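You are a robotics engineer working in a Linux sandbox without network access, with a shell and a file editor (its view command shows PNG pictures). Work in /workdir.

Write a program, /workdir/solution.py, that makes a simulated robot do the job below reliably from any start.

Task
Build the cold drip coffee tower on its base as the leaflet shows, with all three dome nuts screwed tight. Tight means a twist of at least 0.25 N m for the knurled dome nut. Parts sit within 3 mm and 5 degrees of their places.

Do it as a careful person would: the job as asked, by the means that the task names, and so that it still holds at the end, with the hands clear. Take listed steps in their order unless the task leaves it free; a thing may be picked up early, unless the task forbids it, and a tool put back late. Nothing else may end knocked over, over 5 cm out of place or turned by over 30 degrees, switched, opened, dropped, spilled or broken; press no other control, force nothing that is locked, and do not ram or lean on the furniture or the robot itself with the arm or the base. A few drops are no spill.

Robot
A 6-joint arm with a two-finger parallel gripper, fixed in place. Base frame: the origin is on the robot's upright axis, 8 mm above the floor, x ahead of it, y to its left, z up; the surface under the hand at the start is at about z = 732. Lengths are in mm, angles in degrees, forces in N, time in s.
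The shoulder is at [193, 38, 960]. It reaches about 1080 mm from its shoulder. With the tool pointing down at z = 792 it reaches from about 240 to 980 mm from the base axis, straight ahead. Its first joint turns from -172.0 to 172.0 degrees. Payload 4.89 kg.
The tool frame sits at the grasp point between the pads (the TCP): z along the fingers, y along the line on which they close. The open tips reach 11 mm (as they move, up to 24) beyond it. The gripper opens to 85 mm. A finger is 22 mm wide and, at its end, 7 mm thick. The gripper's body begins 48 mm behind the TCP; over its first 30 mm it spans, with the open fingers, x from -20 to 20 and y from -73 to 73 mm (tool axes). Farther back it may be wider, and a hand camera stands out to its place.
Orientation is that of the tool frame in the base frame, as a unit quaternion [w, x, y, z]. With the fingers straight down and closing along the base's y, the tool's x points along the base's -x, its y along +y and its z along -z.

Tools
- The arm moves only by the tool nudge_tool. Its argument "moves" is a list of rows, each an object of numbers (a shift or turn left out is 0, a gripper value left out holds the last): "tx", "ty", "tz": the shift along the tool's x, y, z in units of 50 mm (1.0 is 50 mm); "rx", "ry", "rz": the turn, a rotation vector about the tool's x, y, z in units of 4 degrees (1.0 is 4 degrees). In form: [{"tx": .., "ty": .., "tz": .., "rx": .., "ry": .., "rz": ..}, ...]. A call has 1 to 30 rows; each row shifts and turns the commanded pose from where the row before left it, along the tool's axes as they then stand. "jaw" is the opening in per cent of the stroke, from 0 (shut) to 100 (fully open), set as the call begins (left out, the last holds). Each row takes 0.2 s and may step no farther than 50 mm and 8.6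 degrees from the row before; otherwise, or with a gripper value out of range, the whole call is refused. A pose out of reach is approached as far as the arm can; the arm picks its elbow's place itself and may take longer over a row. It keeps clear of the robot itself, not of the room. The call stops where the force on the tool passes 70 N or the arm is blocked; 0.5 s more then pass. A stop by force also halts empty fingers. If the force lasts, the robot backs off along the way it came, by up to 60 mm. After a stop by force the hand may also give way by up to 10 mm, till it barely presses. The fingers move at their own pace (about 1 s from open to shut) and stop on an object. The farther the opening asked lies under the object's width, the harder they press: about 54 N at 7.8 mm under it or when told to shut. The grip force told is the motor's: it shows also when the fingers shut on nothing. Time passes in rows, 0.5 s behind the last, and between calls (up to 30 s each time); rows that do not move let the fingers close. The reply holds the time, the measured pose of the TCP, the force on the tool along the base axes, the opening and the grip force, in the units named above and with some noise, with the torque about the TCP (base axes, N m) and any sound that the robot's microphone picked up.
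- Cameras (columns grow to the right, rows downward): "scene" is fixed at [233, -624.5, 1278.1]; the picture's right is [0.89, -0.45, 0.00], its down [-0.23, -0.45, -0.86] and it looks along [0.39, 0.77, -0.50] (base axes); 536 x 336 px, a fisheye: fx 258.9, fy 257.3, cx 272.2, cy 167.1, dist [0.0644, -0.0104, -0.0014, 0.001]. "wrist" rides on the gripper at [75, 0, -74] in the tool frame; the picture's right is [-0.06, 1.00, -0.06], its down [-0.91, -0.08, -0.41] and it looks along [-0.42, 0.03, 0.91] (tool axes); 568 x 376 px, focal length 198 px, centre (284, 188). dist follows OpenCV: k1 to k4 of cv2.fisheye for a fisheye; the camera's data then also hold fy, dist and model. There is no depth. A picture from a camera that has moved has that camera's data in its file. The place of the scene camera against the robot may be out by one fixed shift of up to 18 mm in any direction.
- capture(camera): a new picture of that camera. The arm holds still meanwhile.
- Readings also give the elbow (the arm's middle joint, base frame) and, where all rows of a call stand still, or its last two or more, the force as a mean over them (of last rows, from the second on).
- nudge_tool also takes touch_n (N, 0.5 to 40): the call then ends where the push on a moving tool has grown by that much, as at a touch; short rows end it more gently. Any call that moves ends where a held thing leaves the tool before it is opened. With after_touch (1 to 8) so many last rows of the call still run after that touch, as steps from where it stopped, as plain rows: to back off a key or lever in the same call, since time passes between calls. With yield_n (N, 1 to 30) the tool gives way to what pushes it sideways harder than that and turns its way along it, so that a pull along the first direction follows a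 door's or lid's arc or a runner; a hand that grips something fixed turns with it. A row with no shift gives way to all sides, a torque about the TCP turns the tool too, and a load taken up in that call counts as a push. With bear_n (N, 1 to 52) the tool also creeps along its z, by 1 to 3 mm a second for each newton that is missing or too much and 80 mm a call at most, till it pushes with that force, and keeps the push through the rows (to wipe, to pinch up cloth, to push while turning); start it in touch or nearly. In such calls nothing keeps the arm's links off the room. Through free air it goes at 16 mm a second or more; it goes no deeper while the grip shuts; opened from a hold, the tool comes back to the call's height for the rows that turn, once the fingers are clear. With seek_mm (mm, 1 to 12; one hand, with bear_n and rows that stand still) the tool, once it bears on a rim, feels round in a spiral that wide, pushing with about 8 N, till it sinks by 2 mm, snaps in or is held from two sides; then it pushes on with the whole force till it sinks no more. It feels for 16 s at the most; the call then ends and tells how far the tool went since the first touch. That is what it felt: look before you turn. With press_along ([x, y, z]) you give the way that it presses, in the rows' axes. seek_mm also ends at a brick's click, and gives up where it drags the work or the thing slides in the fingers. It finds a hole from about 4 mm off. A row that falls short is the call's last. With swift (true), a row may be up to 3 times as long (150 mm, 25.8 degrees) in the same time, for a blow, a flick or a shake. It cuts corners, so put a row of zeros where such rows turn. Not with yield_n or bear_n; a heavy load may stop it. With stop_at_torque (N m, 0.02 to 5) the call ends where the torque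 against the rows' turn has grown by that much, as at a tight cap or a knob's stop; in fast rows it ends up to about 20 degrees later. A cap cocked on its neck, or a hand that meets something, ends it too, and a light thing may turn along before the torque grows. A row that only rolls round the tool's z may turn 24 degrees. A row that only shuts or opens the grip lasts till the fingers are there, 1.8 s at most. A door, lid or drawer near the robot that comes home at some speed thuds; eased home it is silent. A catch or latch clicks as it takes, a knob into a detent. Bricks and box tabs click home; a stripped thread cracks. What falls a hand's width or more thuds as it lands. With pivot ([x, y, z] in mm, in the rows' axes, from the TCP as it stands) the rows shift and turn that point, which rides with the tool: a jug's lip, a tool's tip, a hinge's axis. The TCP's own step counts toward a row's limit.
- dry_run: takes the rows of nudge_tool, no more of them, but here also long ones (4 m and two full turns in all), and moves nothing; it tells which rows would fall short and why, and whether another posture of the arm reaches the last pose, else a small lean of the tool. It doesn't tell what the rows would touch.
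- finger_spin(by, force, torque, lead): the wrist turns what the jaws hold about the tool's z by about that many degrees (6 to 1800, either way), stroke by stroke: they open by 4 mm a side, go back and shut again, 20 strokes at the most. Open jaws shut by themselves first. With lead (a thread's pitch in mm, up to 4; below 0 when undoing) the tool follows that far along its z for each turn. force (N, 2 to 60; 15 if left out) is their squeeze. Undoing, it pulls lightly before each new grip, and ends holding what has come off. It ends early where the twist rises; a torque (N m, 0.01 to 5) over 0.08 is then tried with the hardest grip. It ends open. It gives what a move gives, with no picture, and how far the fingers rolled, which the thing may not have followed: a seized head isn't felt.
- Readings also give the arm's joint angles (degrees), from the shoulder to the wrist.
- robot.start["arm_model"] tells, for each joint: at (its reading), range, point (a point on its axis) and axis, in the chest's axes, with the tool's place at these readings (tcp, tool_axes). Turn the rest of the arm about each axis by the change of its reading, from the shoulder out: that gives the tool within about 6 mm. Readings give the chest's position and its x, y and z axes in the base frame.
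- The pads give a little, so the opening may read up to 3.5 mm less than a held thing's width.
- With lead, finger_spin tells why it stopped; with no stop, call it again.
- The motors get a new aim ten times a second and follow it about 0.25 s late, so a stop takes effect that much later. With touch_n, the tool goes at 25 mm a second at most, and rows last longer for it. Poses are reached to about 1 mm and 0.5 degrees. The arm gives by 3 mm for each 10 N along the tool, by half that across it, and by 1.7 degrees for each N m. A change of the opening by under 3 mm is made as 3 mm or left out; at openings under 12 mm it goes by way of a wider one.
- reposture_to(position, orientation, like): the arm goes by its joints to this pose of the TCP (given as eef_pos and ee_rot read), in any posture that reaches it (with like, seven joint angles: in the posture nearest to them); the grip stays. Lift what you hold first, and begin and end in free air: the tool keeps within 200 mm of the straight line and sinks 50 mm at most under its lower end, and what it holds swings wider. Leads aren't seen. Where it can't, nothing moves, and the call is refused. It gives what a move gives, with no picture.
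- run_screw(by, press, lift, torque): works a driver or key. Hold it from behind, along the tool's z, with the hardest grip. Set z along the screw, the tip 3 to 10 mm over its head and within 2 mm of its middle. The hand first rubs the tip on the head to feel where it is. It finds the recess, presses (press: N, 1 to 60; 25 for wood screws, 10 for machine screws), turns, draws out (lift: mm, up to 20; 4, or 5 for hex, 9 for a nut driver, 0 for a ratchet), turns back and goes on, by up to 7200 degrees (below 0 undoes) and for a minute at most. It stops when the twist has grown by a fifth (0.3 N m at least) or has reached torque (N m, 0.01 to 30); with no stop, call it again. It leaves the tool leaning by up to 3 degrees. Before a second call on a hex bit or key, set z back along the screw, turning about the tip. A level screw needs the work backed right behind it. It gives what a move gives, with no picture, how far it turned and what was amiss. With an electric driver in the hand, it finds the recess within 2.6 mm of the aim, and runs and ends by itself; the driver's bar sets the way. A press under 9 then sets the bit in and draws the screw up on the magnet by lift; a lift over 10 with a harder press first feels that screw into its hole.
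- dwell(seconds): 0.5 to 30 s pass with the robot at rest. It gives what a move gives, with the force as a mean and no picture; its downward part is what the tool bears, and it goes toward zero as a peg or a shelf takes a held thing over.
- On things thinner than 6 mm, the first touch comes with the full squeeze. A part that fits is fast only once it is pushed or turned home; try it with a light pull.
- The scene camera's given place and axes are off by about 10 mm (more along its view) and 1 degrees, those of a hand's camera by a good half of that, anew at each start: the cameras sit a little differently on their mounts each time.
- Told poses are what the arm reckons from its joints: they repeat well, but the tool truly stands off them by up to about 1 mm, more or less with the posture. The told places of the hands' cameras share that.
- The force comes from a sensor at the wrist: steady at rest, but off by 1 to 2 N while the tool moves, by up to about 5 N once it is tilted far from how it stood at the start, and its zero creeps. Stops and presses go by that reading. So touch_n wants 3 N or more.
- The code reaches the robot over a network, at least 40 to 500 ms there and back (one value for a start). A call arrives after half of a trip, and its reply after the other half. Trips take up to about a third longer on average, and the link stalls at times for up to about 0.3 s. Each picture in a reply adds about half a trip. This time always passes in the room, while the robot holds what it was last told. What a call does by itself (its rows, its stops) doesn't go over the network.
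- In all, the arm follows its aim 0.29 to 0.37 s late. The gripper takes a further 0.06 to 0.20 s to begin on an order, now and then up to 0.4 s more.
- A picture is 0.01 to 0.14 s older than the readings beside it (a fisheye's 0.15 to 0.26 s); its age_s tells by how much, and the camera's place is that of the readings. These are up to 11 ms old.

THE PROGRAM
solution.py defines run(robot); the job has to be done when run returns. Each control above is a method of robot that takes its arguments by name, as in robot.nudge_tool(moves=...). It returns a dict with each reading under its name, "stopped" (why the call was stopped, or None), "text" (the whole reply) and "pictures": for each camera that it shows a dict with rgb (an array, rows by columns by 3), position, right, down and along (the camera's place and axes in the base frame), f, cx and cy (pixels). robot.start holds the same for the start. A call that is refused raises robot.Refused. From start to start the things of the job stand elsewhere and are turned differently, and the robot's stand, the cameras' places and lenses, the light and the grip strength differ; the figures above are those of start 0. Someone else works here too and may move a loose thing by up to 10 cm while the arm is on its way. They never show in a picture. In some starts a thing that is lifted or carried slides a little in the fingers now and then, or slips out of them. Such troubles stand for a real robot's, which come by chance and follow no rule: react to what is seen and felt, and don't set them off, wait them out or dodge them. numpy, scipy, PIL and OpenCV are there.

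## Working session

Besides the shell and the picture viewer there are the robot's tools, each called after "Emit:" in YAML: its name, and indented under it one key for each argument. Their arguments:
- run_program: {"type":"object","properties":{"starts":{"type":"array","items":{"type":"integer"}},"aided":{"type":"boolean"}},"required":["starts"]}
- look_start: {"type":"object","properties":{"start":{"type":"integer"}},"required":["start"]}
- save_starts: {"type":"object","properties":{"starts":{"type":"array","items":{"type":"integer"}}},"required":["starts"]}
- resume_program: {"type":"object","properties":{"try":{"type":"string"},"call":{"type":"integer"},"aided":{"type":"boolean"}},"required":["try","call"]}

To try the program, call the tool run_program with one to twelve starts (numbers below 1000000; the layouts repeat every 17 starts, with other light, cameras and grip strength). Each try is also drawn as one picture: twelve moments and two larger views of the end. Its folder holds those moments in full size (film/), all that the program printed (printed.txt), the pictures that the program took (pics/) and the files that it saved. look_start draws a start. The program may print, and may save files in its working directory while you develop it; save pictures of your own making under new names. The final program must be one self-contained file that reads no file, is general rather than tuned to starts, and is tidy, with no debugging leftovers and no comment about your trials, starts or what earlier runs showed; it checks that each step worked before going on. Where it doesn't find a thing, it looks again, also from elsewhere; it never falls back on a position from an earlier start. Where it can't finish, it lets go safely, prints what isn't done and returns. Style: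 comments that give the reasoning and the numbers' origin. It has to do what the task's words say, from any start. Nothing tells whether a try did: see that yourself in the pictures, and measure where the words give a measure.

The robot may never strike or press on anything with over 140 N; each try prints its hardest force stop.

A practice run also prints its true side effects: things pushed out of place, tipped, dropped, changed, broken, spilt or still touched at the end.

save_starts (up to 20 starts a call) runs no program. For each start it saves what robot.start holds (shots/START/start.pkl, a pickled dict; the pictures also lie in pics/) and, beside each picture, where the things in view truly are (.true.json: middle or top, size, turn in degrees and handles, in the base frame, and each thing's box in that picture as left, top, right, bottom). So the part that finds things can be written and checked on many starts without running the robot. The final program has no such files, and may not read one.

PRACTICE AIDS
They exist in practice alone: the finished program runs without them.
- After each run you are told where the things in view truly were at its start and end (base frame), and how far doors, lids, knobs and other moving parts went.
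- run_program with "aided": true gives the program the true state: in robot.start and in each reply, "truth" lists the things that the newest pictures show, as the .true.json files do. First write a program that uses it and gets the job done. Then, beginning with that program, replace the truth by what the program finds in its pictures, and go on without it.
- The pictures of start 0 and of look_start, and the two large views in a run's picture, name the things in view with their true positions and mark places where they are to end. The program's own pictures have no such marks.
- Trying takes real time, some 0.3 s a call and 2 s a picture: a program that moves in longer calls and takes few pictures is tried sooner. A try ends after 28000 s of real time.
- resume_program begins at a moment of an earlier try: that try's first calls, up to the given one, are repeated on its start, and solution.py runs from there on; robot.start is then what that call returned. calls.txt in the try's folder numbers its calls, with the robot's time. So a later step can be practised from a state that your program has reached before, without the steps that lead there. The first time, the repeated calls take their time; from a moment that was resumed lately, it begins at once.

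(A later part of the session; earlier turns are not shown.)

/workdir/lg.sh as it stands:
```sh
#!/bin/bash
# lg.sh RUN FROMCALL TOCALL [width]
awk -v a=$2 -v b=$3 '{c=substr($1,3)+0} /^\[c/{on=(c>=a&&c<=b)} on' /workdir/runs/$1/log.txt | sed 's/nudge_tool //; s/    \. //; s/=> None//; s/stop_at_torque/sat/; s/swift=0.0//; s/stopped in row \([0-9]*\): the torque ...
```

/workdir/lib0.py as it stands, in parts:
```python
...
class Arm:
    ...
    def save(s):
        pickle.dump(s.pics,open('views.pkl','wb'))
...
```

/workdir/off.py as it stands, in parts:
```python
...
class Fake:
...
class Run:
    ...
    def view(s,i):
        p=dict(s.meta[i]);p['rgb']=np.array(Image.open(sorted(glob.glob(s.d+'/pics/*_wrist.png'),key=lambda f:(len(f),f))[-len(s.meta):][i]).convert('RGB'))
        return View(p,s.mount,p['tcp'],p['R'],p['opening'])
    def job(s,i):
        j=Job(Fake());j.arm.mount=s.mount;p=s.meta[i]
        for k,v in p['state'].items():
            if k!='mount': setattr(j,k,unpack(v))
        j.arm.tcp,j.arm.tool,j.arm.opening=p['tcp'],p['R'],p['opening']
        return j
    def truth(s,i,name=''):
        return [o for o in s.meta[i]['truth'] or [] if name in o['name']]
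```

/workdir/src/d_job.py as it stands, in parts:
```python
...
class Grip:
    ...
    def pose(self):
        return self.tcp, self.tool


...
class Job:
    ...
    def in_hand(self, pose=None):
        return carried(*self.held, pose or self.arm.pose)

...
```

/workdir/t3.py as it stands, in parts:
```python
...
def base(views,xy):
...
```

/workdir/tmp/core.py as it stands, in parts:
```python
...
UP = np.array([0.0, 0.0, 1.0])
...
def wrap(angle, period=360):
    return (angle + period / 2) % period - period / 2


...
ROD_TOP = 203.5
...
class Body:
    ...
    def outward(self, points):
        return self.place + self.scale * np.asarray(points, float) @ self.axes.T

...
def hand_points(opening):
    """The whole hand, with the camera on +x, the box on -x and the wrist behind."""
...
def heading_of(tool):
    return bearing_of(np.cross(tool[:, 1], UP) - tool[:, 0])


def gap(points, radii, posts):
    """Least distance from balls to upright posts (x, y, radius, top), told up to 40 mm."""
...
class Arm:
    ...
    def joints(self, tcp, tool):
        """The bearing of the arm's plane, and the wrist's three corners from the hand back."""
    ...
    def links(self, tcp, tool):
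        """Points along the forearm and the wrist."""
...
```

View /workdir/runs/023_start20/film.png

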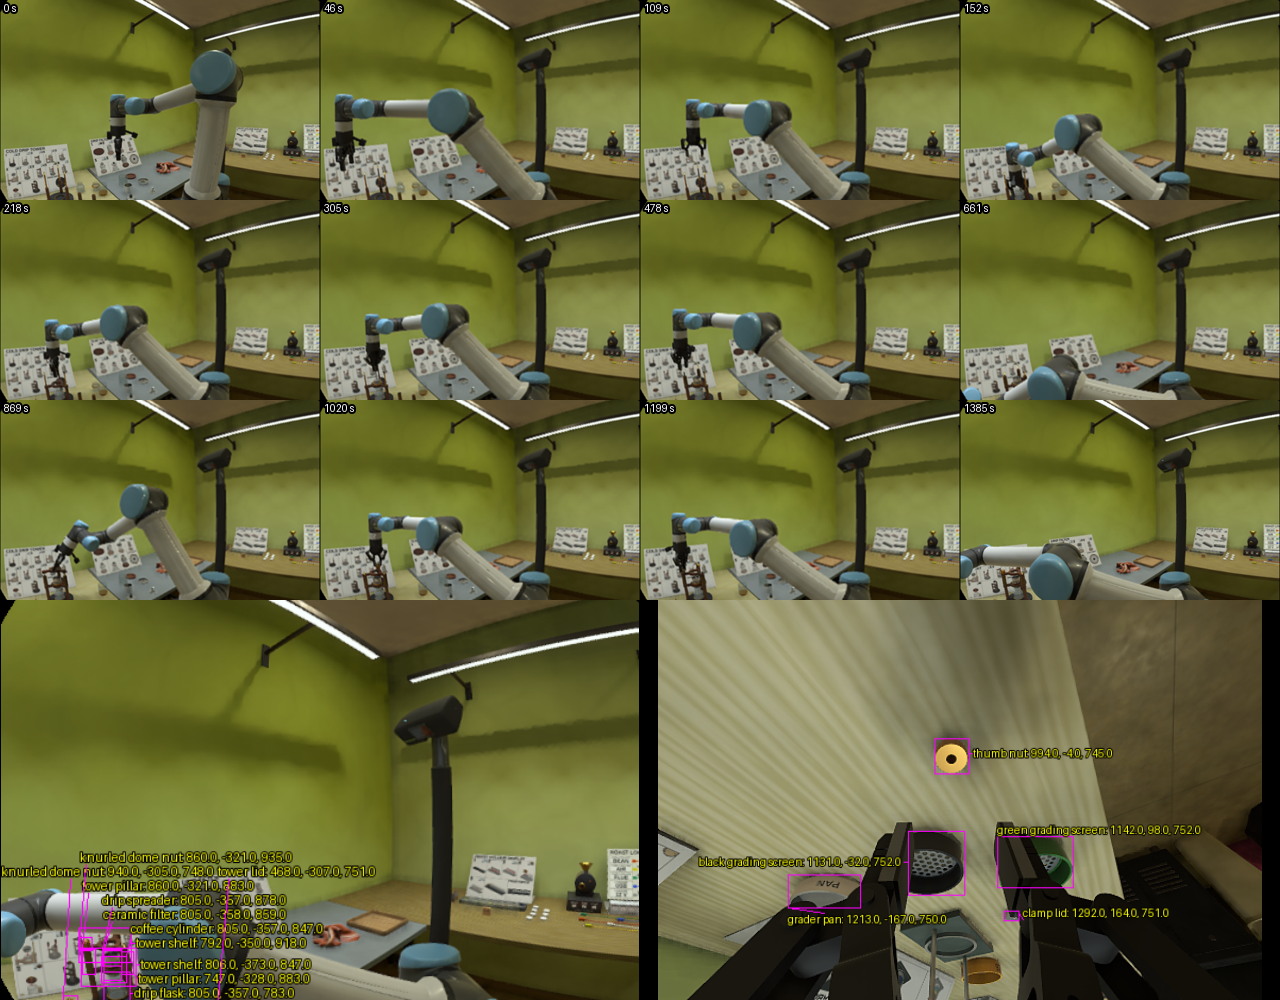

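```bash
cd /workdir && ./lg.sh 023_start20 252 270 200; cat mont.py; python3 -c "
from off import *
r=Run('023_start20')
ims=[]
for i in (94,95,96,147):
    j=r.job(i); v=r.view(i)
    ims.append(cv2.resize(v.rgb,None,fx=1.3,fy=1.3))
Image.fromarray(np.vstack([np.hstack(ims[:2]),np.hstack(ims[2:])])).save('tmp/a.png')
"
```

```text
[c253 p91 t542] moves=14 -> [1015.0 -166.7 801.6] F [0.0 0.7 0.7] T [-0.08 0.03 -0.06] o 31.6 0.0 
[c254 p92 t542] seen? shelf@[1023.47 -170.21 736.91] lean0.0 yaw4.67 err[-0.8 0.1 -0.1] tilt0 m0.77
[c254 p92 t542] locate => shelf@[1023.47 -170.21 736.91] lean0.0 yaw4.67 err[-0.8 0.1 -0.1] tilt0 
[c255 p92 t544] moves=4 -> [1028.8 -142.5 782.4] F [0.0 0.6 1.0] T [-0.04 0.04 -0.06] o 31.6 0.0 
[c256 p92 t546] moves=5 touch_n=5.0 -> [1028.8 -142.6 765.2] F [0.2 0.5 0.8] T [-0.03 0.05 -0.04] o 31.6 0.0 
[c257 p93 t546] seen? shelf@[1023.3 -170.12 736.91] lean0.0 yaw4.55 err[-1. 0.2 -0.1] tilt0 m0.71
[c257 p93 t546] locate => shelf@[1023.3 -170.12 736.91] lean0.0 yaw4.55 err[-1. 0.2 -0.1] tilt0 
[c258 p93 t549] moves=2 jaw=0.0 -> [1029.9 -142.7 767.8] F [-0.2 1.1 3.9] T [-0.27 0.02 -0.03] o 14.8 90.3 
[c260 p94 t552] moves=8 -> [1029.0 -142.6 796.3] F [0.5 0.4 -0.1] T [-0.01 0.07 -0.07] o 14.5 90.6 
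[c261 p95 t552] check_hold shelf@[1017.65 -168.75 772.8 ] lean26.4 yaw4.24 err[-3.2 1.4 12.8] tilt7 m0.43 intool [ 7.9 -28.6 22. ]
[c261 p95 t552] take grip(h-26 t22 w16.0)
[c261 p95 t552] MARK put 261 built 8
[c262 p95 t557] moves=21 -> [778.9 -326.2 983.9] F [4.1 2.0 2.5] T [0.05 0.06 -0.13] o 14.5 90.7 
[c263 p96 t557] check_hold shelf@[ 796.53 -351.36 966.52] lean4.4 yaw41.12 err[-4.8 -2.1 45.5] tilt21 m0.33 intool [ 5.8 -28.6 19.8]
[c263 p96 t557] recheck_base => False base@[ 795.72 -351.6 738.02] lean0.0 yaw40.54 err[0.7 0.4 2. ] tilt1 m0.24
[c263 p96 t557] !! put Setback: the base is no longer where it was
[c263 p96 t557] !! add_part Setback: the base is no longer where it was
[c264 p96 t563] moves=21 -> [1022.3 -140.0 781.2] F [1.2 -0.2 1.7] T [0.08 0.21 -0.07] o 13.6 90.4 
[c265 p96 t565] moves=4 touch_n=5.0 -> [1022.4 -139.6 778.1] F [1.8 -1.1 3.7] T [0.14 0.32 -0.05] o 13.3 90.6 
[c266 p96 t566] moves=7 touch_n=5.0 -> [1023.0 -139.9 772.3] F [1.2 0.3 0.3] T [0.04 0.14 -0.13] o 12.8 90.1 TOUCH 5
[c266 p96 t566] lower => 19.04 
[c267 p96 t568] moves=2 jaw=25.62 -> [1022.9 -139.5 772.5] F [1.4 0.2 0.5] T [0.05 0.15 -0.11] o 22.0 0.2 
[c268 p96 t570] moves=5 -> [1022.7 -139.4 793.8] F [1.2 -0.6 0.0] T [0.07 0.09 -0.04] o 22.0 0.1 
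[c268 p96 t570] put_back 
[c269 p96 t572] moves=8 -> [1022.7 -139.2 853.7] F [1.4 -0.3 0.2] T [0.07 0.11 -0.08] o 22.0 0.0 
[c269 p96 t572] back_off 
[c270 p96 t579] moves=30 -> [438.4 -438.6 1040.1] F [0.0 0.2 0.8] T [0.01 0.02 -0.03] o 22.0 0.1 
import sys,pickle,numpy as np,cv2
from PIL import Image
def mont(ims,out,cols=2,scale=1.5):
    ims=[cv2.resize(i,None,fx=scale,fy=scale,interpolation=cv2.INTER_CUBIC) if scale!=1 else i for i in ims]
    h,w=max(i.shape[0] for i in ims),max(i.shape[1] for i in ims)
    rows=(len(ims)+cols-1)//cols
    M=np.zeros((rows*h,cols*w,3),np.uint8)
    for k,i in enumerate(ims): M[k//cols*h:k//cols*h+i.shape[0],k%cols*w:k%cols*w+i.shape[1]]=i
    Image.fromarray(M).save(out)
if __name__=='__main__':
    v=pickle.load(open(sys.argv[1]+'/views.pkl','rb'))
    idx=eval(sys.argv[2])
    mont([v[i]['rgb'] for i in idx],'tmp/m.png',int(sys.argv[3]),float(sys.argv[4]))
```

View /workdir/tmp/a.png

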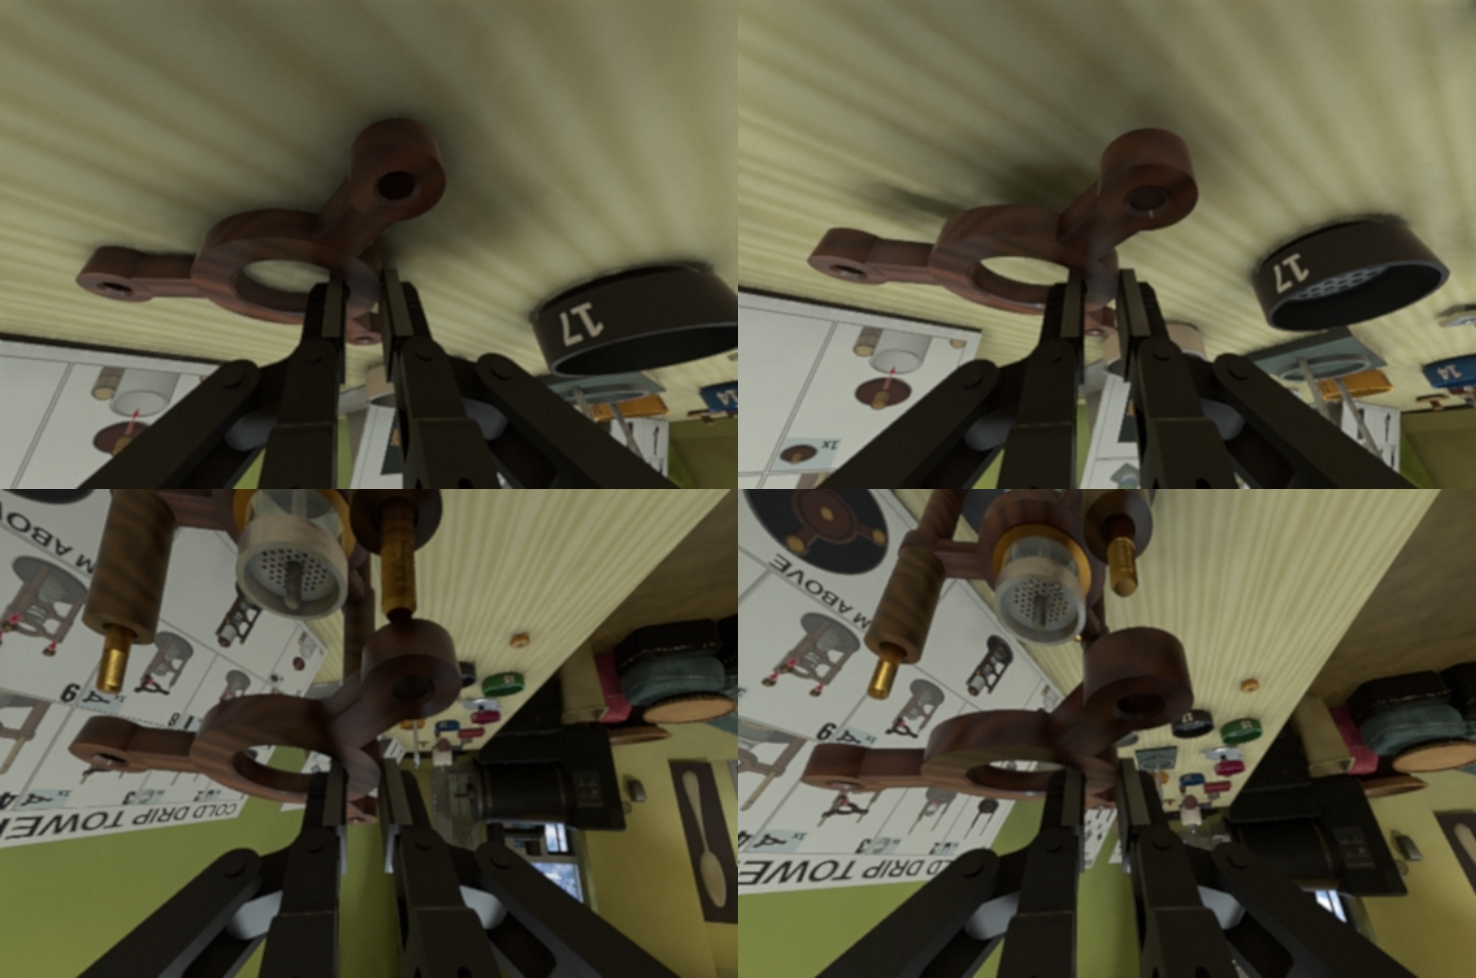

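```bash
cd /workdir && grep -v '    \. ' runs/023_start29/log.txt | awk '/built 8/{on=1} on' | cut -c1-170 | grep -v 'seen?' | head -64
```

```text
[c420 p140 t778] MARK add_part 420 built 8
[c420 p140 t778] plan  => (40.80, grip(h6 t40 w15.1), -9.94) 
[c425 p142 t790] locate  => shelf@[1055.29   46.43  738.77] lean0.0 yaw95.91 err[0.2 0.2 0.8] tilt0 
[c428 p143 t794] locate  => shelf@[1055.88   46.59  738.63] lean0.0 yaw95.89 err[0.8 0.4 0.6] tilt0 
[c434 p145 t801] check_hold  => None shelf@[1054.36   47.07  768.4 ] lean0.2 yaw98.21 err[ 1.6 -0.4  0.4] tilt1 m0.68 intool [11.  25.7 26.7]
[c434 p145 t801] take  => None grip(h6 t40 w15.1)
[c434 p145 t801] MARK put 434 built 8
[c436 p146 t806] check_hold  => None shelf@[ 920.19 -111.04  953.57] lean0.4 yaw80.18 err[ 1.  -1.6  0.6] tilt0 m0.68 intool [11.  25.7 26.7]
[c436 p146 t806] recheck_base  => False base@[ 919.33 -111.88  739.05] lean0.0 yaw80.06 err[-1.7  4.1  1.1] tilt0 m0.23
[c436 p146 t806] !! put Setback: the base is no longer where it was
[c436 p146 t806] !! add_part Setback: the base is no longer where it was
[c440 p146 t817] lower  => 1.14 
[c442 p146 t820] put_back  => None 
[c443 p146 t822] back_off  => None 
[c462 p155 t857] recheck_base  => True base@[ 922.34 -116.68  739.16] lean0.1 yaw84.57 m0.73
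[c462 p155 t857] find_parts  => None 
  shelf@[1053.34   47.32  739.16] lean0.0 yaw100.00 err[ 0.6 -0.1  1.2] tilt0
  lid@[ 677.34 -164.68  739.16] lean0.0 err[0.3 0.3 1.2] tilt0
  dome nut@[921.34  24.32 739.16] lean0.0 err[0.3 0.3 1.2] tilt0
  dome nut@[ 581.34 -100.68  739.16] lean0.0 err[0.3 0.3 1.2] tilt0
  dome nut@[ 803.34 -256.68  739.16] lean0.0 err[ 1.3 -0.7  1.2] tilt0
  water vessel@[660.34 -38.68 739.16] lean0.0 err[ 1.3 -0.7  1.2] tilt0
[c462 p155 t857] survey () => None 
  base base@[ 922.34 -116.68  739.16] lean0.1 yaw84.57 k0.924 mount [ 3.05 -1.49  0.43  0.    0.18  0.27]
[c462 p155 t857] MARK add_part 462 built 8
[c466 p157 t872] recheck_base  => True base@[ 921.9  -116.69  738.99] lean0.1 yaw84.56 err[ 0.9 -0.7  1. ] tilt0 m0.73
[c466 p157 t872] on_tower  => None 
[c466 p157 t872] plan  => (32.66, grip(h10 t35 w15.1), -5.44) 
[c471 p159 t885] locate  => shelf@[1053.09   47.54  738.89] lean0.0 yaw99.44 err[0.3 0.1 0.9] tilt0 
[c474 p160 t889] locate  => shelf@[1053.68   47.49  738.49] lean0.0 yaw99.43 err[0.9 0.  0.5] tilt0 
[c478 p162 t893] check_hold  => None shelf@[1050.85   46.84  768.9 ] lean0.0 yaw103.29 err[ 0.5 -0.4  0.9] tilt0 m0.73 intool [10.5 26.  26.4]
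[c478 p162 t893] take  => None grip(h10 t35 w15.1)
[c478 p162 t893] MARK put 478 built 8
[c480 p163 t898] check_hold  => None shelf@[ 922.2  -116.24  952.27] lean0.3 yaw84.41 err[ 0.7 -1.   1.3] tilt0 m0.67 intool [10.5 26.  26.4]
[c480 p163 t898] recheck_base  => False base@[ 921.9  -116.69  738.99] lean0.1 yaw84.56 err[-5.1  4.3  1. ] tilt0 m0.18
[c480 p163 t898] !! put Setback: the base is no longer where it was
[c480 p163 t898] !! add_part Setback: the base is no longer where it was
[c484 p163 t909] lower  => 0.21 
[c486 p163 t912] put_back  => None 
[c487 p163 t914] back_off  => None 
[c506 p172 t950] recheck_base  => True base@[ 927.74 -121.08  738.89] lean0.1 yaw91.35 m0.76
[c506 p172 t950] find_parts  => None 
  shelf@[1054.74   47.92  738.89] lean0.0 yaw100.00 err[ 1.1 -0.3  0.9] tilt0
  lid@[ 677.74 -165.08  738.89] lean0.0 err[ 0.7 -0.1  0.9] tilt0
  dome nut@[921.74  23.92 738.89] lean0.0 err[ 0.7 -0.1  0.9] tilt0
  dome nut@[ 581.74 -101.08  738.89] lean0.0 err[ 0.7 -0.1  0.9] tilt0
  dome nut@[ 803.74 -256.08  738.89] lean0.0 err[ 1.7 -0.1  0.9] tilt0
  water vessel@[659.74 -39.08 738.89] lean0.0 err[ 0.7 -1.1  0.9] tilt0
[c506 p172 t950] survey () => None 
  base base@[ 927.74 -121.08  738.89] lean0.1 yaw91.35 k0.924 mount [ 3.05 -1.49  0.43  0.    0.18  0.27]
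[c506 p172 t950] MARK add_part 506 built 8
[c510 p174 t965] recheck_base  => True base@[ 927.23 -121.2   739.03] lean0.1 yaw91.51 err[ 0.2 -0.2  1. ] tilt0 m0.72
[c510 p174 t965] on_tower  => None 
[c510 p174 t965] plan  => (21.59, grip(h10 t35 w15.1), 1.51) 
[c515 p176 t977] locate  => shelf@[1053.93   47.83  738.78] lean0.0 yaw99.70 err[ 0.3 -0.4  0.8] tilt0 
[c518 p177 t981] locate  => shelf@[1054.6    47.75  738.66] lean0.0 yaw99.66 err[ 0.9 -0.5  0.7] tilt0 
[c522 p179 t984] !! check_hold Setback: the shelf has slipped out of the fingers
[c522 p179 t984] !! take Setback: the shelf has slipped out of the fingers
[c522 p179 t984] !! add_part Setback: the shelf has slipped out of the fingers
[c523 p179 t987] back_off  => None 
```

```bash
cd /workdir && for r in runs/02[23]_* runs/01[67]_*; do grep -h -B1 -E '\] take .* w(15|16|17|2[345])\.' $r/log.txt | grep -A1 'shelf@' | grep -v '^--' | paste - - | sed -E 's/.*lean([0-9.]+) yaw[^ ]+ (err.*) (tilt[0-9]+) (m[0-9.]+).*(grip.*)/lean\1 \3 \4 \5/' | tr '\n' '|'; echo " $r"; done
```

```text
lean0.2 tilt0 m0.69 grip(h10 t0 w16.8)|lean0.0 tilt0 m0.76 grip(h18 t2 w16.8)| runs/022_start19
lean0.1 tilt0 m0.69 grip(h-18 t0 w16.7)|lean0.1 tilt0 m0.83 grip(h-41 t45 w24.5)| runs/022_start22
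lean0.0 tilt0 m0.60 grip(h-2 t14 w16.6)| runs/022_start28
lean0.0 tilt0 m0.69 grip(h-26 t0 w16.3)|lean0.0 tilt0 m0.73 grip(h12 t0 w16.3)| runs/022_start30
lean0.1 tilt0 m0.74 grip(h16 t0 w16.0)|lean26.4 tilt7 m0.43 grip(h-26 t22 w16.0)|lean22.4 tilt5 m0.55 grip(h-38 t26 w16.0)|lean24.2 tilt4 m0.49 grip(h-46 t26 w16.0)|lean0.5 tilt1 m0.70 grip(h-56 t35 w16.0)| runs/023_start20
lean0.0 tilt0 m0.58 grip(h-2 t6 w16.6)|lean0.0 tilt0 m0.61 grip(h-16 t14 w16.6)| runs/023_start21
lean0.0 tilt0 m0.70 grip(h56 t0 w16.4)|lean0.1 tilt0 m0.67 grip(h-38 t30 w16.4)| runs/023_start23
lean0.0 tilt0 m0.64 grip(h44 t0 w15.1)|lean0.4 tilt1 m0.70 grip(h12 t14 w15.1)| runs/023_start24
lean0.0 tilt0 m0.67 grip(h44 t8 w17.5)|lean0.0 tilt0 m0.70 grip(h-90 t2 w17.5)| runs/023_start26
lean0.0 tilt0 m0.64 grip(h-12 t0 w15.6)|lean0.0 tilt0 m0.70 grip(h48 t0 w15.6)| runs/023_start27
lean0.0 tilt0 m0.60 grip(h-2 t14 w16.6)|lean0.1 tilt0 m0.64 grip(h10 t30 w16.6)| runs/023_start28
lean0.2 tilt0 m0.72 grip(h-0 t0 w15.1)|lean0.0 tilt0 m0.68 grip(h6 t0 w15.1)|lean0.0 tilt0 m0.67 grip(h6 t0 w15.1)|lean0.2 tilt1 m0.68 grip(h6 t40 w15.1)|lean0.0 tilt0 m0.73 grip(h10 t35 w15.1)| runs/023_start29
lean0.0 tilt0 m0.66 grip(h-16 t0 w15.9)|lean0.0 tilt0 m0.70 grip(h-33 t40 w23.5)| runs/023_start31
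lean0.0 tilt0 m0.66 grip(h66 t8 w17.6)|lean0.1 tilt0 m0.65 grip(h22 t35 w17.6)| runs/023_start32
lean0.0 tilt0 m0.57 grip(h-54 t14 w16.4)|lean0.6 tilt1 m0.65 grip(h-16 t35 w16.4)| runs/023_start33
lean0.0 tilt0 m0.67 grip(h16 t0 w16.1)|lean0.0 tilt0 m0.80 grip(h-37 t45 w23.8)| runs/023_start34
lean0.0 tilt0 m0.62 grip(h16 t0 w16.1)|lean0.0 tilt0 m0.71 grip(h-37 t45 w23.7)| runs/016_start0
lean0.0 tilt0 m0.63 grip(h-26 t0 w16.2)| runs/016_start13
lean0.0 tilt0 m0.70 grip(h66 t8 w17.6)|lean0.0 tilt1 m0.34 grip(h22 t35 w17.6)| runs/016_start15
 runs/016_start16
lean0.1 tilt0 m0.74 grip(h10 t0 w16.8)|lean0.0 tilt0 m0.75 grip(h18 t2 w16.8)| runs/017_start19
lean0.1 tilt0 m0.59 grip(h-2 t6 w16.6)|lean0.0 tilt0 m0.62 grip(h-16 t14 w16.6)|lean0.2 tilt0 m0.60 grip(h-16 t18 w16.6)| runs/017_start21
lean0.0 tilt0 m0.68 grip(h-26 t0 w16.3)|lean0.0 tilt0 m0.74 grip(h12 t0 w16.3)| runs/017_start30
lean0.0 tilt0 m0.58 grip(h-54 t14 w16.4)|lean1.0 tilt2 m0.61 grip(h-16 t35 w16.4)| runs/017_start33
```

```bash
cd /workdir && grep -n '!! put' runs/023_start29/log.txt | cut -c1-100; grep 'MARK' runs/023_start29/log.txt | head -8;  ./lg.sh 023_start29 76 105 190
```

```text
151:[c122 p43 t225] !! put Setback: the shelf does not go in
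276:[c211 p68 t379] !! put Setback: the shelf does not go in
593:[c436 p146 t806] !! put Setback: the base is no longer where it was
649:[c480 p163 t898] !! put Setback: the base is no longer where it was
[c42 p20 t77] MARK add_part 42 built 0
[c54 p25 t119] MARK put 54 built 0
[c67 p29 t144] MARK add_part 67 built 1
[c79 p34 t165] MARK put 79 built 1
[c147 p52 t277] MARK add_part 147 built 1
[c167 p59 t317] MARK put 167 built 1
[c236 p77 t430] MARK add_part 236 built 1
[c252 p84 t465] MARK put 252 built 1
[c76 p32 t163] moves=2 jaw=0.0 -> [849.7 100.3 764.7] F [-0.6 -0.6 0.1] T [0.05 -0.13 0.03] o 15.2 38.6 
[c78 p33 t165] moves=8 -> [850.0 100.3 794.8] F [-0.2 -0.7 -1.1] T [0.09 -0.03 0.0] o 15.2 38.7 
[c79 p34 t165] check_hold shelf@[849.61 125.84 768.74] lean0.2 yaw89.79 err[0.8 0.2 0.7] tilt0 m0.72 intool [-0. 25.5 26.1]
[c79 p34 t165] take grip(h-0 t0 w15.1)
[c79 p34 t165] MARK put 79 built 1
[c80 p34 t170] moves=19 -> [913.5 -138.3 977.2] F [-0.5 0.0 -0.2] T [-0.01 -0.07 0.03] o 14.8 38.7 
[c81 p35 t170] check_hold shelf@[ 917.71 -112.96 951.28] lean0.3 yaw79.69 err[0. 0.1 0.3] tilt0 m0.26 intool [-0. 25.5 26.1]
[c81 p35 t170] recheck_base => True base@[ 919.45 -111.95 738.77] lean0.0 yaw79.92 err[0.4 0. 0.8] tilt0 m0.66
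[c82 p35 t172] moves=3 -> [915.0 -137.5 963.1] F [-0.2 -0.2 -0.1] T [0.01 -0.02 0.03] o 14.8 38.8 
[c83 p36 t172] check_hold shelf@[ 919.21 -112.16 937.18] lean0.3 yaw79.69 err[ 0.5 -0.1 0.2] tilt0 m0.26 intool [-0. 25.5 26.1]
[c83 p36 t172] recheck_base => True base@[ 919.25 -111.65 738.62] lean0.0 yaw79.76 err[0.3 0.3 0.6] tilt0 m0.66
[c84 p36 t173] moves=3 -> [914.9 -137.3 956.5] F [-0.8 -0.2 0.0] T [0.01 -0.13 0.04] o 14.8 39.0 
[c85 p36 t175] moves=9 touch_n=5.0 -> [914.9 -137.2 953.1] F [-0.8 -0.6 0.4] T [0.06 -0.14 0.03] o 14.8 39.1 TOUCH 8
[c85 p36 t175] lower => 90.72 
[c86 p36 t177] moves=4 -> [914.7 -137.3 962.9] F [-0.6 -0.5 -1.2] T [0.06 -0.1 0.02] o 14.8 38.7 
[c87 p37 t177] check_hold shelf@[ 918.94 -112.13 936.83] lean0.0 yaw79.58 err[ 0.3 -0.1 -0.2] tilt0 m0.29 intool [-0. 25.5 26.1]
[c87 p37 t177] recheck_base => True base@[ 919.42 -111.75 738.7 ] lean0.0 yaw79.89 err[0.4 0.3 0.7] tilt0 m0.67
[c88 p37 t178] moves=3 -> [915.2 -136.2 957.0] F [0.1 -0.2 -0.4] T [0.02 0.0 0.03] o 14.8 38.5 
[c89 p37 t180] moves=3 -> [915.7 -137.6 956.9] F [-0.3 0.2 -0.5] T [-0.05 -0.06 0.03] o 14.8 39.1 
[c90 p37 t181] moves=3 -> [915.7 -137.5 956.9] F [-0.5 0.0 -0.5] T [-0.02 -0.08 0.03] o 14.8 39.0 
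[c91 p37 t183] moves=9 touch_n=5.0 -> [915.1 -137.4 953.0] F [-0.4 -0.4 1.4] T [0.04 -0.07 0.01] o 14.8 38.8 TOUCH 8
[c91 p37 t183] lower => 90.54 
[c92 p37 t185] moves=4 -> [915.2 -137.2 963.1] F [-0.7 -0.7 -1.0] T [0.08 -0.11 0.02] o 14.8 39.4 
[c93 p38 t185] check_hold shelf@[ 919.44 -112.03 937.03] lean0.0 yaw79.58 err[0.8 0. 0. ] tilt0 m0.28 intool [-0. 25.5 26.1]
[c93 p38 t185] recheck_base => True base@[ 919.38 -111.82 738.63] lean0.0 yaw79.90 err[0.4 0.2 0.6] tilt0 m0.65
[c94 p38 t186] moves=3 -> [917.2 -136.8 957.2] F [-0.8 -0.3 0.0] T [0.02 -0.11 0.02] o 14.8 38.5 
[c95 p38 t188] moves=3 -> [917.2 -136.8 957.2] F [-0.8 -0.5 0.1] T [0.05 -0.12 0.02] o 14.8 38.5 
[c96 p38 t189] moves=3 -> [916.4 -136.5 955.9] F [-0.3 -0.5 -0.4] T [0.04 -0.04 0.02] o 14.8 38.4 
[c97 p38 t190] moves=3 -> [916.0 -137.4 957.1] F [-0.4 -0.1 -0.4] T [0.0 -0.06 0.02] o 14.8 39.1 
[c98 p38 t193] moves=9 touch_n=5.0 -> [916.6 -137.5 953.2] F [-0.4 -0.2 0.2] T [-0.02 -0.11 0.02] o 14.8 38.5 TOUCH 8
[c98 p38 t193] lower => 90.81 
[c99 p38 t194] moves=4 -> [916.6 -137.5 963.4] F [-0.5 -0.2 -1.3] T [0.02 -0.1 0.01] o 14.8 38.5 
[c100 p39 t194] check_hold shelf@[ 920.59 -112.28 937.33] lean0.0 yaw80.16 err[ 1.1 -0. 0.3] tilt0 m0.27 intool [-0. 25.5 26.1]
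[c100 p39 t194] recheck_base => True base@[ 919.42 -111.74 738.47] lean0.0 yaw79.92 err[0.4 0.3 0.5] tilt0 m0.63
[c101 p39 t196] moves=3 -> [916.0 -135.6 956.3] F [-0.7 -0.5 -0.4] T [0.05 -0.1 0.01] o 14.8 38.8 
[c102 p39 t198] moves=9 touch_n=5.0 -> [916.2 -135.7 953.0] F [0.0 -0.1 0.4] T [-0.01 -0.08 0.01] o 14.8 38.6 TOUCH 8
[c102 p39 t198] lower => 90.76 
[c103 p39 t200] moves=4 -> [916.0 -135.5 962.5] F [-0.9 -0.5 -0.9] T [0.06 -0.15 0.0] o 14.8 38.8 
[c104 p40 t200] check_hold shelf@[ 920.24 -110.33 936.43] lean0.0 yaw79.58 err[ 0.6 -0.3 0.4] tilt0 m0.27 intool [-0. 25.5 26.1]
[c104 p40 t200] recheck_base => True base@[ 919.74 -111.78 738.63] lean0.0 yaw80.03 err[0.7 0.2 0.6] tilt0 m0.66
[c105 p40 t201] moves=3 -> [915.0 -135.4 957.2] F [-0.4 -0.7 0.2] T [0.08 -0.08 0.03] o 14.8 39.0 
```

```bash
cd /workdir && ./lg.sh 023_start29 418 436 190
```

```text
[c419 p139 t778] moves=13 -> [863.1 -132.9 969.5] F [0.1 -1.0 -0.7] T [0.13 -0.03 0.02] o 29.3 0.1 
[c420 p140 t778] recheck_base => True base@[ 919.33 -111.88 739.05] lean0.0 yaw80.06 err[0.3 0.1 1.1] tilt0 m0.65
[c420 p140 t778] seen? pillar@[ 861.4 -133.18 848.23] lean0.4 err[-0.6 -0.2 0.2] tilt0 m0.57
[c420 p140 t778] on_tower => pillar@[ 861.4 -133.18 848.23] lean0.4 err[-0.6 -0.2 0.2] tilt0 rel [-33.56 57.74 118.12] off [-0.62 -0.42 0.39]
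[c420 p140 t778] add_part 
[c420 p140 t778] MARK add_part 420 built 8
[c420 p140 t778] plan => (40.80 grip(h6 t40 w15.1) -9.94) 
[c421 p140 t781] moves=2 jaw=36.5 -> [863.1 -132.9 969.5] F [-0.2 -0.8 -0.4] T [0.1 -0.06 0.01] o 31.9 0.0 
[c422 p140 t786] moves=23 -> [976.1 42.2 793.7] F [-0.1 -0.7 0.4] T [0.08 -0.05 0.05] o 31.9 0.0 
[c424 p141 t790] moves=17 -> [1041.4 44.9 798.9] F [-0.9 -1.7 -0.8] T [0.21 -0.15 0.15] o 31.9 0.0 
[c425 p142 t790] seen? shelf@[1055.29 46.43 738.77] lean0.0 yaw95.91 err[0.2 0.2 0.8] tilt0 m0.80
[c425 p142 t790] locate => shelf@[1055.29 46.43 738.77] lean0.0 yaw95.91 err[0.2 0.2 0.8] tilt0 
[c426 p142 t792] moves=4 -> [1049.0 19.3 782.7] F [-0.4 -1.5 -0.4] T [0.18 -0.06 0.14] o 31.9 0.1 {'the forearm leant on something up to 6 N': ''} 
[c427 p142 t794] moves=5 touch_n=5.0 -> [1049.2 19.3 766.8] F [0.0 -2.0 -0.4] T [0.22 -0.02 0.19] o 31.9 0.1 
[c428 p143 t794] seen? shelf@[1055.88 46.59 738.63] lean0.0 yaw95.89 err[0.8 0.4 0.6] tilt0 m0.77
[c428 p143 t794] locate => shelf@[1055.88 46.59 738.63] lean0.0 yaw95.89 err[0.8 0.4 0.6] tilt0 
[c429 p143 t796] moves=3 -> [1049.1 19.2 765.6] F [0.1 -1.6 0.2] T [0.19 0.04 0.15] o 31.9 0.1 
[c430 p143 t797] moves=3 -> [1049.4 20.2 765.8] F [0.1 -1.4 -0.6] T [0.18 -0.03 0.12] o 31.9 0.1 
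[c431 p143 t799] moves=2 jaw=0.0 -> [1048.7 20.6 766.3] F [0.1 -1.5 0.8] T [0.2 -0.09 0.17] o 13.1 38.9 
[c433 p144 t801] moves=8 -> [1048.3 20.6 795.9] F [-0.1 -1.7 -1.3] T [0.21 -0.08 0.14] o 13.1 38.5 
[c434 p145 t801] check_hold shelf@[1054.36 47.07 768.4 ] lean0.2 yaw98.21 err[ 1.6 -0.4 0.4] tilt1 m0.68 intool [11. 25.7 26.7]
[c434 p145 t801] take grip(h6 t40 w15.1)
[c434 p145 t801] MARK put 434 built 8
[c435 p145 t806] moves=18 -> [906.3 -134.1 981.3] F [-0.7 -1.2 -1.9] T [0.1 -0.21 0.12] o 13.1 38.6 
[c436 p146 t806] check_hold shelf@[ 920.19 -111.04 953.57] lean0.4 yaw80.18 err[ 1. -1.6 0.6] tilt0 m0.68 intool [11. 25.7 26.7]
[c436 p146 t806] recheck_base => False base@[ 919.33 -111.88 739.05] lean0.0 yaw80.06 err[-1.7 4.1 1.1] tilt0 m0.23
[c436 p146 t806] !! put Setback: the base is no longer where it was
[c436 p146 t806] !! add_part Setback: the base is no longer where it was
```

```bash
cd /workdir && python3 -c "
from off import *
r=Run('023_start29')
for i in (33,34,35,36,58,59,60,61,62,83,84,85,86):
    j=r.job(i+1)
    b=j.in_hand() if j.held else None
    t=min(r.truth(i,'shelf'),key=lambda o:np.linalg.norm(np.array(o['centre'])-r.meta[i]['tcp']))
    print(i,r.meta[i]['call'],r.meta[i]['opening'],t['centre'],t['yaw'],t.get('tilt'),'hd',round(heading_of(r.meta[i]['R']),1),'rel',round(wrap(t['yaw']+90-heading_of(r.meta[i]['R']),120),1))
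"; ./lg.sh 023_start29 160 176 170; grep -h 'leant\|leaned\|touched' runs/02*/log.txt runs/01[4-9]*/log.txt | cut -c1-60,130-220; grep -c 'leant' runs/02*/log.txt
```

```text
33 77 15.2 [862.0, 118.0, 744.0] -120.0 0 hd 0.5 rel -30.5
34 79 15.2 [862.0, 118.0, 774.0] -120.0 0 hd 0.5 rel -30.5
35 81 14.8 [930.0, -122.0, 956.0] -126.0 0 hd -9.6 rel -26.4
36 83 14.8 [931.0, -121.0, 942.0] -126.0 0 hd -9.6 rel -26.4
58 165 15.2 [863.0, 120.0, 744.0] -115.0 0 hd 4.9 rel -29.9
59 167 15.2 [863.0, 120.0, 773.0] -115.0 0 hd 4.9 rel -29.9
60 169 14.8 [931.0, -121.0, 958.0] -127.0 0 hd -10.0 rel -27.0
61 171 14.8 [931.0, -121.0, 943.0] -127.0 0 hd -10.0 rel -27.0
62 176 14.8 [931.0, -120.0, 942.0] -127.0 0 hd -10.3 rel -26.7
83 250 15.2 [863.0, 120.0, 744.0] -114.0 0 hd 6.5 rel -30.5
84 252 15.2 [863.0, 120.0, 774.0] -114.0 0 hd 6.5 rel -30.5
85 254 14.8 [931.0, -121.0, 957.0] -127.0 0 hd -9.8 rel -27.2
86 256 14.8 [931.0, -120.0, 942.0] -130.0 0 hd -12.4 rel -27.6
[c160 p57 t309] moves=3 -> [851.2 100.0 764.4] F [-0.1 -1.1 -0.2] T [0.15 -0.03 0.04] o 30.8 0.1 
[c161 p57 t310] moves=3 -> [852.3 100.9 764.4] F [-0.4 -1.1 0.0] T [0.15 -0.08 0.03] o 30.8 0.2 
[c162 p57 t312] moves=3 -> [852.0 99.7 764.7] F [0.1 -0.9 -0.4] T [0.13 0.0 0.02] o 30.8 0.0 
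[c163 p57 t313] moves=3 -> [851.9 101.2 764.7] F [-0.2 -1.0 -0.2] T [0.14 -0.06 0.03] o 30.8 0.0 
[c164 p57 t315] moves=2 jaw=0.0 -> [851.9 101.1 764.7] F [-0.4 -1.1 -0.1] T [0.15 -0.09 0.03] o 15.2 39.1 
[c166 p58 t317] moves=8 -> [851.7 101.0 793.9] F [-0.1 -0.8 -0.6] T [0.1 -0.04 0.02] o 15.2 38.3 
[c167 p59 t317] check_hold shelf@[849.57 126.22 767.76] lean0.0 yaw94.85 err[ 0.4 -0.2 -0.2] tilt0 m0.68 intool [-0.1 25.4 26.1]
[c167 p59 t317] take grip(h6 t0 w15.1)
[c167 p59 t317] MARK put 167 built 1
[c168 p59 t322] moves=19 -> [915.1 -137.5 978.1] F [-1.0 -0.6 -0.2] T [0.08 -0.15 0.05] o 14.8 38.4 
[c169 p60 t322] check_hold shelf@[ 919.55 -112.44 952.1 ] lean0.3 yaw79.94 err[ 0.7 -0.6 0.1] tilt0 m0.29 intool [-0.1 25.4 26.1]
[c169 p60 t322] recheck_base => True base@[ 919.4 -111.77 738.8 ] lean0.1 yaw79.74 err[0.4 0.2 0.8] tilt0 m0.67
[c170 p60 t324] moves=3 -> [915.3 -137.6 962.9] F [-0.4 -0.6 -0.1] T [0.09 -0.06 0.03] o 14.8 38.6 
[c171 p61 t324] check_hold shelf@[ 919.8 -112.55 936.9 ] lean0.3 yaw79.94 err[ 1. -0.7 -0.1] tilt0 m0.29 intool [-0.1 25.4 26.1]
[c171 p61 t324] recheck_base => True base@[ 919.45 -111.69 738.6 ] lean0.1 yaw79.77 err[0.5 0.3 0.6] tilt0 m0.66
[c172 p61 t326] moves=3 -> [915.5 -136.3 956.6] F [0.0 -0.8 0.3] T [0.1 -0.01 0.03] o 14.8 38.9 
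[c173 p61 t327] moves=3 -> [914.6 -136.0 956.8] F [-0.2 -1.1 0.2] T [0.15 -0.06 0.03] o 14.8 38.9 
[c174 p61 t329] moves=9 touch_n=5.0 -> [914.6 -136.5 952.8] F [-0.1 -0.5 1.1] T [0.05 -0.04 0.03] o 14.8 38.9 TOUCH 9
[c174 p61 t329] lower => 90.36 
[c175 p61 t331] moves=4 -> [914.5 -136.5 962.4] F [-0.3 -1.0 -0.6] T [0.13 -0.06 0.01] o 14.8 38.7 
[c176 p62 t331] check_hold shelf@[ 919.14 -111.58 936.3 ] lean0.2 yaw79.59 err[ 0.3 -0.8 0.3] tilt0 m0.29 intool [-0.1 25.4 26.1]
[c176 p62 t331] recheck_base => True base@[ 919.15 -111.63 738.58] lean0.1 yaw79.80 err[0.1 0.4 0.6] tilt0 m0.67
[c426 p142 t792]     . nudge_tool moves=4 -> [1049.0, 19.3, orearm leant on something, up to 6 N': ''} 
[c472 p159 t887]     . nudge_tool moves=4 -> [1049.3, 21.3, rm leant on something, up to 8 N': ''} 
[c473 p159 t889]     . nudge_tool moves=5 touch_n=5.0 -> [10  {'the forearm leant on something, up to 10 N': ''} 
[c517 p176 t981]     . nudge_tool moves=5 touch_n=5.0 -> [10  {'the forearm leant on something, up to 6 N': ''} 
runs/020_start30/log.txt:0
runs/021_start30/log.txt:0
runs/022_start19/log.txt:0
runs/022_start22/log.txt:0
runs/022_start28/log.txt:0
runs/022_start30/log.txt:0
runs/023_start20/log.txt:0
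runs/023_start21/log.txt:0
runs/023_start23/log.txt:0
runs/023_start24/log.txt:0
runs/023_start26/log.txt:0
runs/023_start27/log.txt:0
runs/023_start28/log.txt:0
runs/023_start29/log.txt:4
runs/023_start31/log.txt:0
runs/023_start32/log.txt:0
runs/023_start33/log.txt:0
runs/023_start34/log.txt:0
```

```bash
cd /workdir && grep -v '    \. ' runs/023_start21/log.txt | awk '/built 9/{on=1} on' | cut -c1-170 | grep -v 'seen?' | head -30; awk '/built 9/{on=1} on' runs/023_start21/log.txt | head -14 | cut -c1-230
```

```text
[c291 p103 t608] MARK add_part 291 built 9
[c291 p103 t608] plan_tow  => (grip(h2 t0 w8.1), (28)) 
[c302 p105 t636] recheck_base  => True base@[956.69  41.27 733.08] lean0.1 yaw84.04 err[-0.3  0.3  0.1] tilt0 m0.61
[c302 p105 t636] plan_tow  => (grip(h3 t0 w8.1), (32)) 
[c313 p107 t663] recheck_base  => True base@[947.97  29.7  733.04] lean0.1 yaw81.56 err[-0.   0.7  0. ] tilt0 m0.62
[c313 p107 t663] plan_tow  => (grip(h2 t0 w8.1), (29)) 
[c324 p109 t690] recheck_base  => True base@[939.2   21.53 733.17] lean0.1 yaw81.45 err[0.2 0.5 0.2] tilt0 m0.63
[c324 p109 t690] plan_tow  => (grip(h1 t0 w8.1), (25)) 
[c335 p111 t716] recheck_base  => True base@[929.99  12.99 732.98] lean0.1 yaw80.87 err[-0.  1. -0.] tilt0 m0.62
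[c335 p111 t716] plan_tow  => (grip(h1 t0 w8.1), (19)) 
[c346 p113 t743] recheck_base  => True base@[913.72   0.94 732.86] lean0.1 yaw80.57 err[-0.3  0.9 -0.1] tilt0 m0.64
[c346 p113 t743] plan_tow  => (grip(h0 t0 w8.1), (14)) 
[c357 p115 t769] recheck_base  => True base@[913.51   0.41 733.14] lean0.1 yaw80.48 err[-0.5  0.4  0.1] tilt0 m0.65
[c357 p115 t769] plan_tow  => (grip(h0 t0 w8.1), (14)) 
[c368 p117 t796] recheck_base  => True base@[913.35   0.12 733.11] lean0.1 yaw80.28 err[-0.7  0.1  0.1] tilt0 m0.64
[c368 p117 t796] plan_tow  => (grip(h0 t0 w8.1), (14)) 
[c379 p119 t822] recheck_base  => True base@[913.61   0.07 733.06] lean0.1 yaw80.33 err[-0.4  1.1  0.1] tilt0 m0.65
[c379 p119 t822] !! add_part Setback: the tower does not come near
[c380 p119 t827] back_off  => None 
[c398 p128 t861] recheck_base  => True base@[914.26   0.29 733.42] lean0.0 yaw80.66 m0.72
[c398 p128 t861] find_parts  => None 
  lid@[ 637.26 -190.71  733.42] lean0.0 err[0.3 0.3 0.4] tilt0
  dome nut@[752.26 155.29 733.42] lean0.0 err[-64.7  73.3   0.4] tilt0
  dome nut@[816.26  83.29 733.42] lean0.0 err[-0.7  1.3  0.4] tilt0
  dome nut@[587.26 -65.71 733.42] lean0.0 err[-0.7  1.3  0.4] tilt0
  water vessel@[730.26  29.29 733.42] lean0.0 err[-0.7  0.3  0.4] tilt0
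[c398 p128 t861] survey () => None 
  base base@[914.26   0.29 733.42] lean0.0 yaw80.66 k1.016 mount [-2.71  3.68 -4.13  0.32 -0.2  -0.13]
[c398 p128 t861] MARK add_part 398 built 9
[c402 p130 t876] recheck_base  => True base@[913.64  -0.05 733.12] lean0.1 yaw80.44 err[-0.4  0.9  0.1] tilt0 m0.54
[c291 p103 t608] MARK add_part 291 built 9
[c291 p103 t608] plan_tow  => (grip(h2 t0 w8.1), (28)) 
[c292 p103 t611]     . nudge_tool moves=2 jaw=26.0 -> [957.2, 27.9, 981.3] F [0.4, -1.3, 0.5] T [0.18, 0.05, 0.05] o 22.3 0.0   
[c293 p103 t614]     . nudge_tool moves=8 -> [896.6, 13.2, 972.4] F [0.3, -1.5, 0.4] T [0.19, 0.04, 0.02] o 22.3 0.1   
[c294 p103 t616]     . nudge_tool moves=5 touch_n=5.0 -> [896.5, 13.0, 953.0] F [0.5, -1.1, 0.6] T [0.15, 0.08, 0.01] o 22.3 0.1   
[c295 p103 t618]     . nudge_tool moves=2 jaw=0.0 -> [896.4, 12.5, 953.0] F [0.4, -3.7, 1.2] T [0.17, 0.23, -0.05] o 7.5 66.0   
[c296 p103 t622]     . nudge_tool moves=18 touch_n=25.0 -> [848.6, -14.4, 948.0] F [8.7, 5.6, -2.4] T [0.98, -0.17, 0.09] o 8.1 65.4   
[c297 p103 t625]     . nudge_tool moves=2 jaw=20.09 -> [850.2, -12.7, 949.3] F [0.3, -1.1, -0.5] T [0.15, 0.04, 0.02] o 17.1 0.2   
[c298 p103 t627]     . nudge_tool moves=5 -> [848.1, -15.9, 977.9] F [0.1, -0.7, -0.4] T [0.11, 0.0, 0.0] o 17.1 0.0   
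[c299 p103 t632]     . nudge_tool moves=17 -> [908.2, 0.9, 984.7] F [-0.1, -1.1, 0.6] T [0.15, -0.02, 0.0] o 17.1 0.1   
[c301 p104 t636]     . nudge_tool moves=14 -> [902.3, 0.8, 983.9] F [0.3, -1.3, -0.6] T [0.17, 0.0, 0.06] o 17.1 0.2   
[c302 p105 t636] recheck_base  => True base@[956.69  41.27 733.08] lean0.1 yaw84.04 err[-0.3  0.3  0.1] tilt0 m0.61
[c302 p105 t636] plan_tow  => (grip(h3 t0 w8.1), (32)) 
[c303 p105 t640]     . nudge_tool moves=2 jaw=26.0 -> [902.3, 0.9, 983.8] F [0.6, -1.3, -0.7] T [0.16, 0.04, 0.06] o 22.0 0.0   
```

```bash
cd /workdir && cat > t9.py <<'E'
from off import *
r=Run('023_start29')
for i,inext in ((144,156),(161,173)):
    j=r.job(i); j2=r.job(inext+2)
    a=j.arm; pose=(a.tcp,a.tool)
    L=a.links(*pose)
    for jj in (j,j2):
        posts=np.vstack([b.posts() for b in [jj.base]+jj.built])
        g=[gap(p[None],0,posts+[0,0,40,0])+40 for p in L]
        d=[]
        for p in L:
            out=np.hypot(*(p[:2]-posts[:,:2]).T)-posts[:,2]; over=p[2]-posts[:,3]
            dd=np.where((out>0)&(over>0),np.hypot(out,over),np.maximum(out,over)); d.append((dd.min(),dd.argmin()))
        k=np.argmin([x[0] for x in d]); print(i,'link pt',k,L[k],'dist',d[k][0],'post',posts[d[k][1]], 'hand',gap(pose[0]+hand_points(15)@pose[1].T,0,posts))
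    print(a.joints(*pose), a.sideways,a.wrist,a.hand,a.upper,a.fore)
    print(j2.base.outward(j2.rods+ROD_TOP*UP))
print(Fake.start['arm_model'])
E
python3 t9.py
```

```text
144 link pt 39 [925.43   8.15 913.08] dist 50.81403053503586 post [930.58 -51.61  10.17 903.06] hand 11.451697736718554
144 link pt 39 [925.43   8.15 913.08] dist 54.62210816832949 post [928.21 -55.63  10.17 902.97] hand 15.53064105115146
(np.float64(-8.911133150341032), array([893.34,   4.91, 951.28]), array([816.83,  16.91, 888.05]), array([ 796.07, -115.5 ,  888.05])) 134.01982999999998 99.97990000000001 242.07943 424.9967351000734 391.94601319113644
[[ 971.37 -151.9   927.17]
 [ 927.46  -55.8   927.03]
 [ 866.19 -141.88  927.03]]
161 link pt 20 [ 804.87 -140.77  909.55] dist 51.29143526600151 post [ 865.97 -142.23   10.17  903.64] hand 14.075500093083479
161 link pt 39 [939.96   2.58 923.98] dist 57.74942827994105 post [926.   -59.86  10.17 903.02] hand 18.70234408348159
(np.float64(-9.183880336760588), array([911.63,  -2.01, 964.92]), array([829.45,  11.27, 909.55]), array([ 808.06, -121.03,  909.55])) 134.01982999999998 99.97990000000001 242.07943 424.9967351000734 391.94601319113644
[[ 980.5  -150.2   927.23]
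 [ 925.27  -60.12  927.08]
 [ 874.88 -152.99  927.04]]
{'at': [-74.04, -6.32, 0.0, 116.81, 110.48, 90.02, -74.04], 'range': [[-170.0, 170.0], [-95.0, 112.0], [0.0, 0.0], [2.0, 164.0], [-66.0, 273.0], [-170.0, 170.0], [-175.0, 175.0]], 'point': [[60.0, 0.0, 0.0], [192.7, 37.9, 0.0], [192.7, 37.9, 0.0], [53.9, 46.9, 422.4], [154.8, -306.1, 285.2], [276.9, -271.2, 285.2], [304.4, -367.3, 185.2]], 'axis': [[0.0, 0.0, 1.0], [0.9615, 0.2749, 0.0], [0.0, 0.0, 0.0], [0.9615, 0.2749, 0.0], [-0.9615, -0.2749, 0.0], [-0.2749, 0.9615, 0.0002], [-0.0004, 0.0001, -1.0]], 'slides': [False, False, False, False, False, False, False], 'tcp': [304.3, -367.3, 43.1], 'tool_axes': [[-1.0, 0.0, 0.0004], [0.0, 1.0, 0.0001], [-0.0004, 0.0001, -1.0]]}
```

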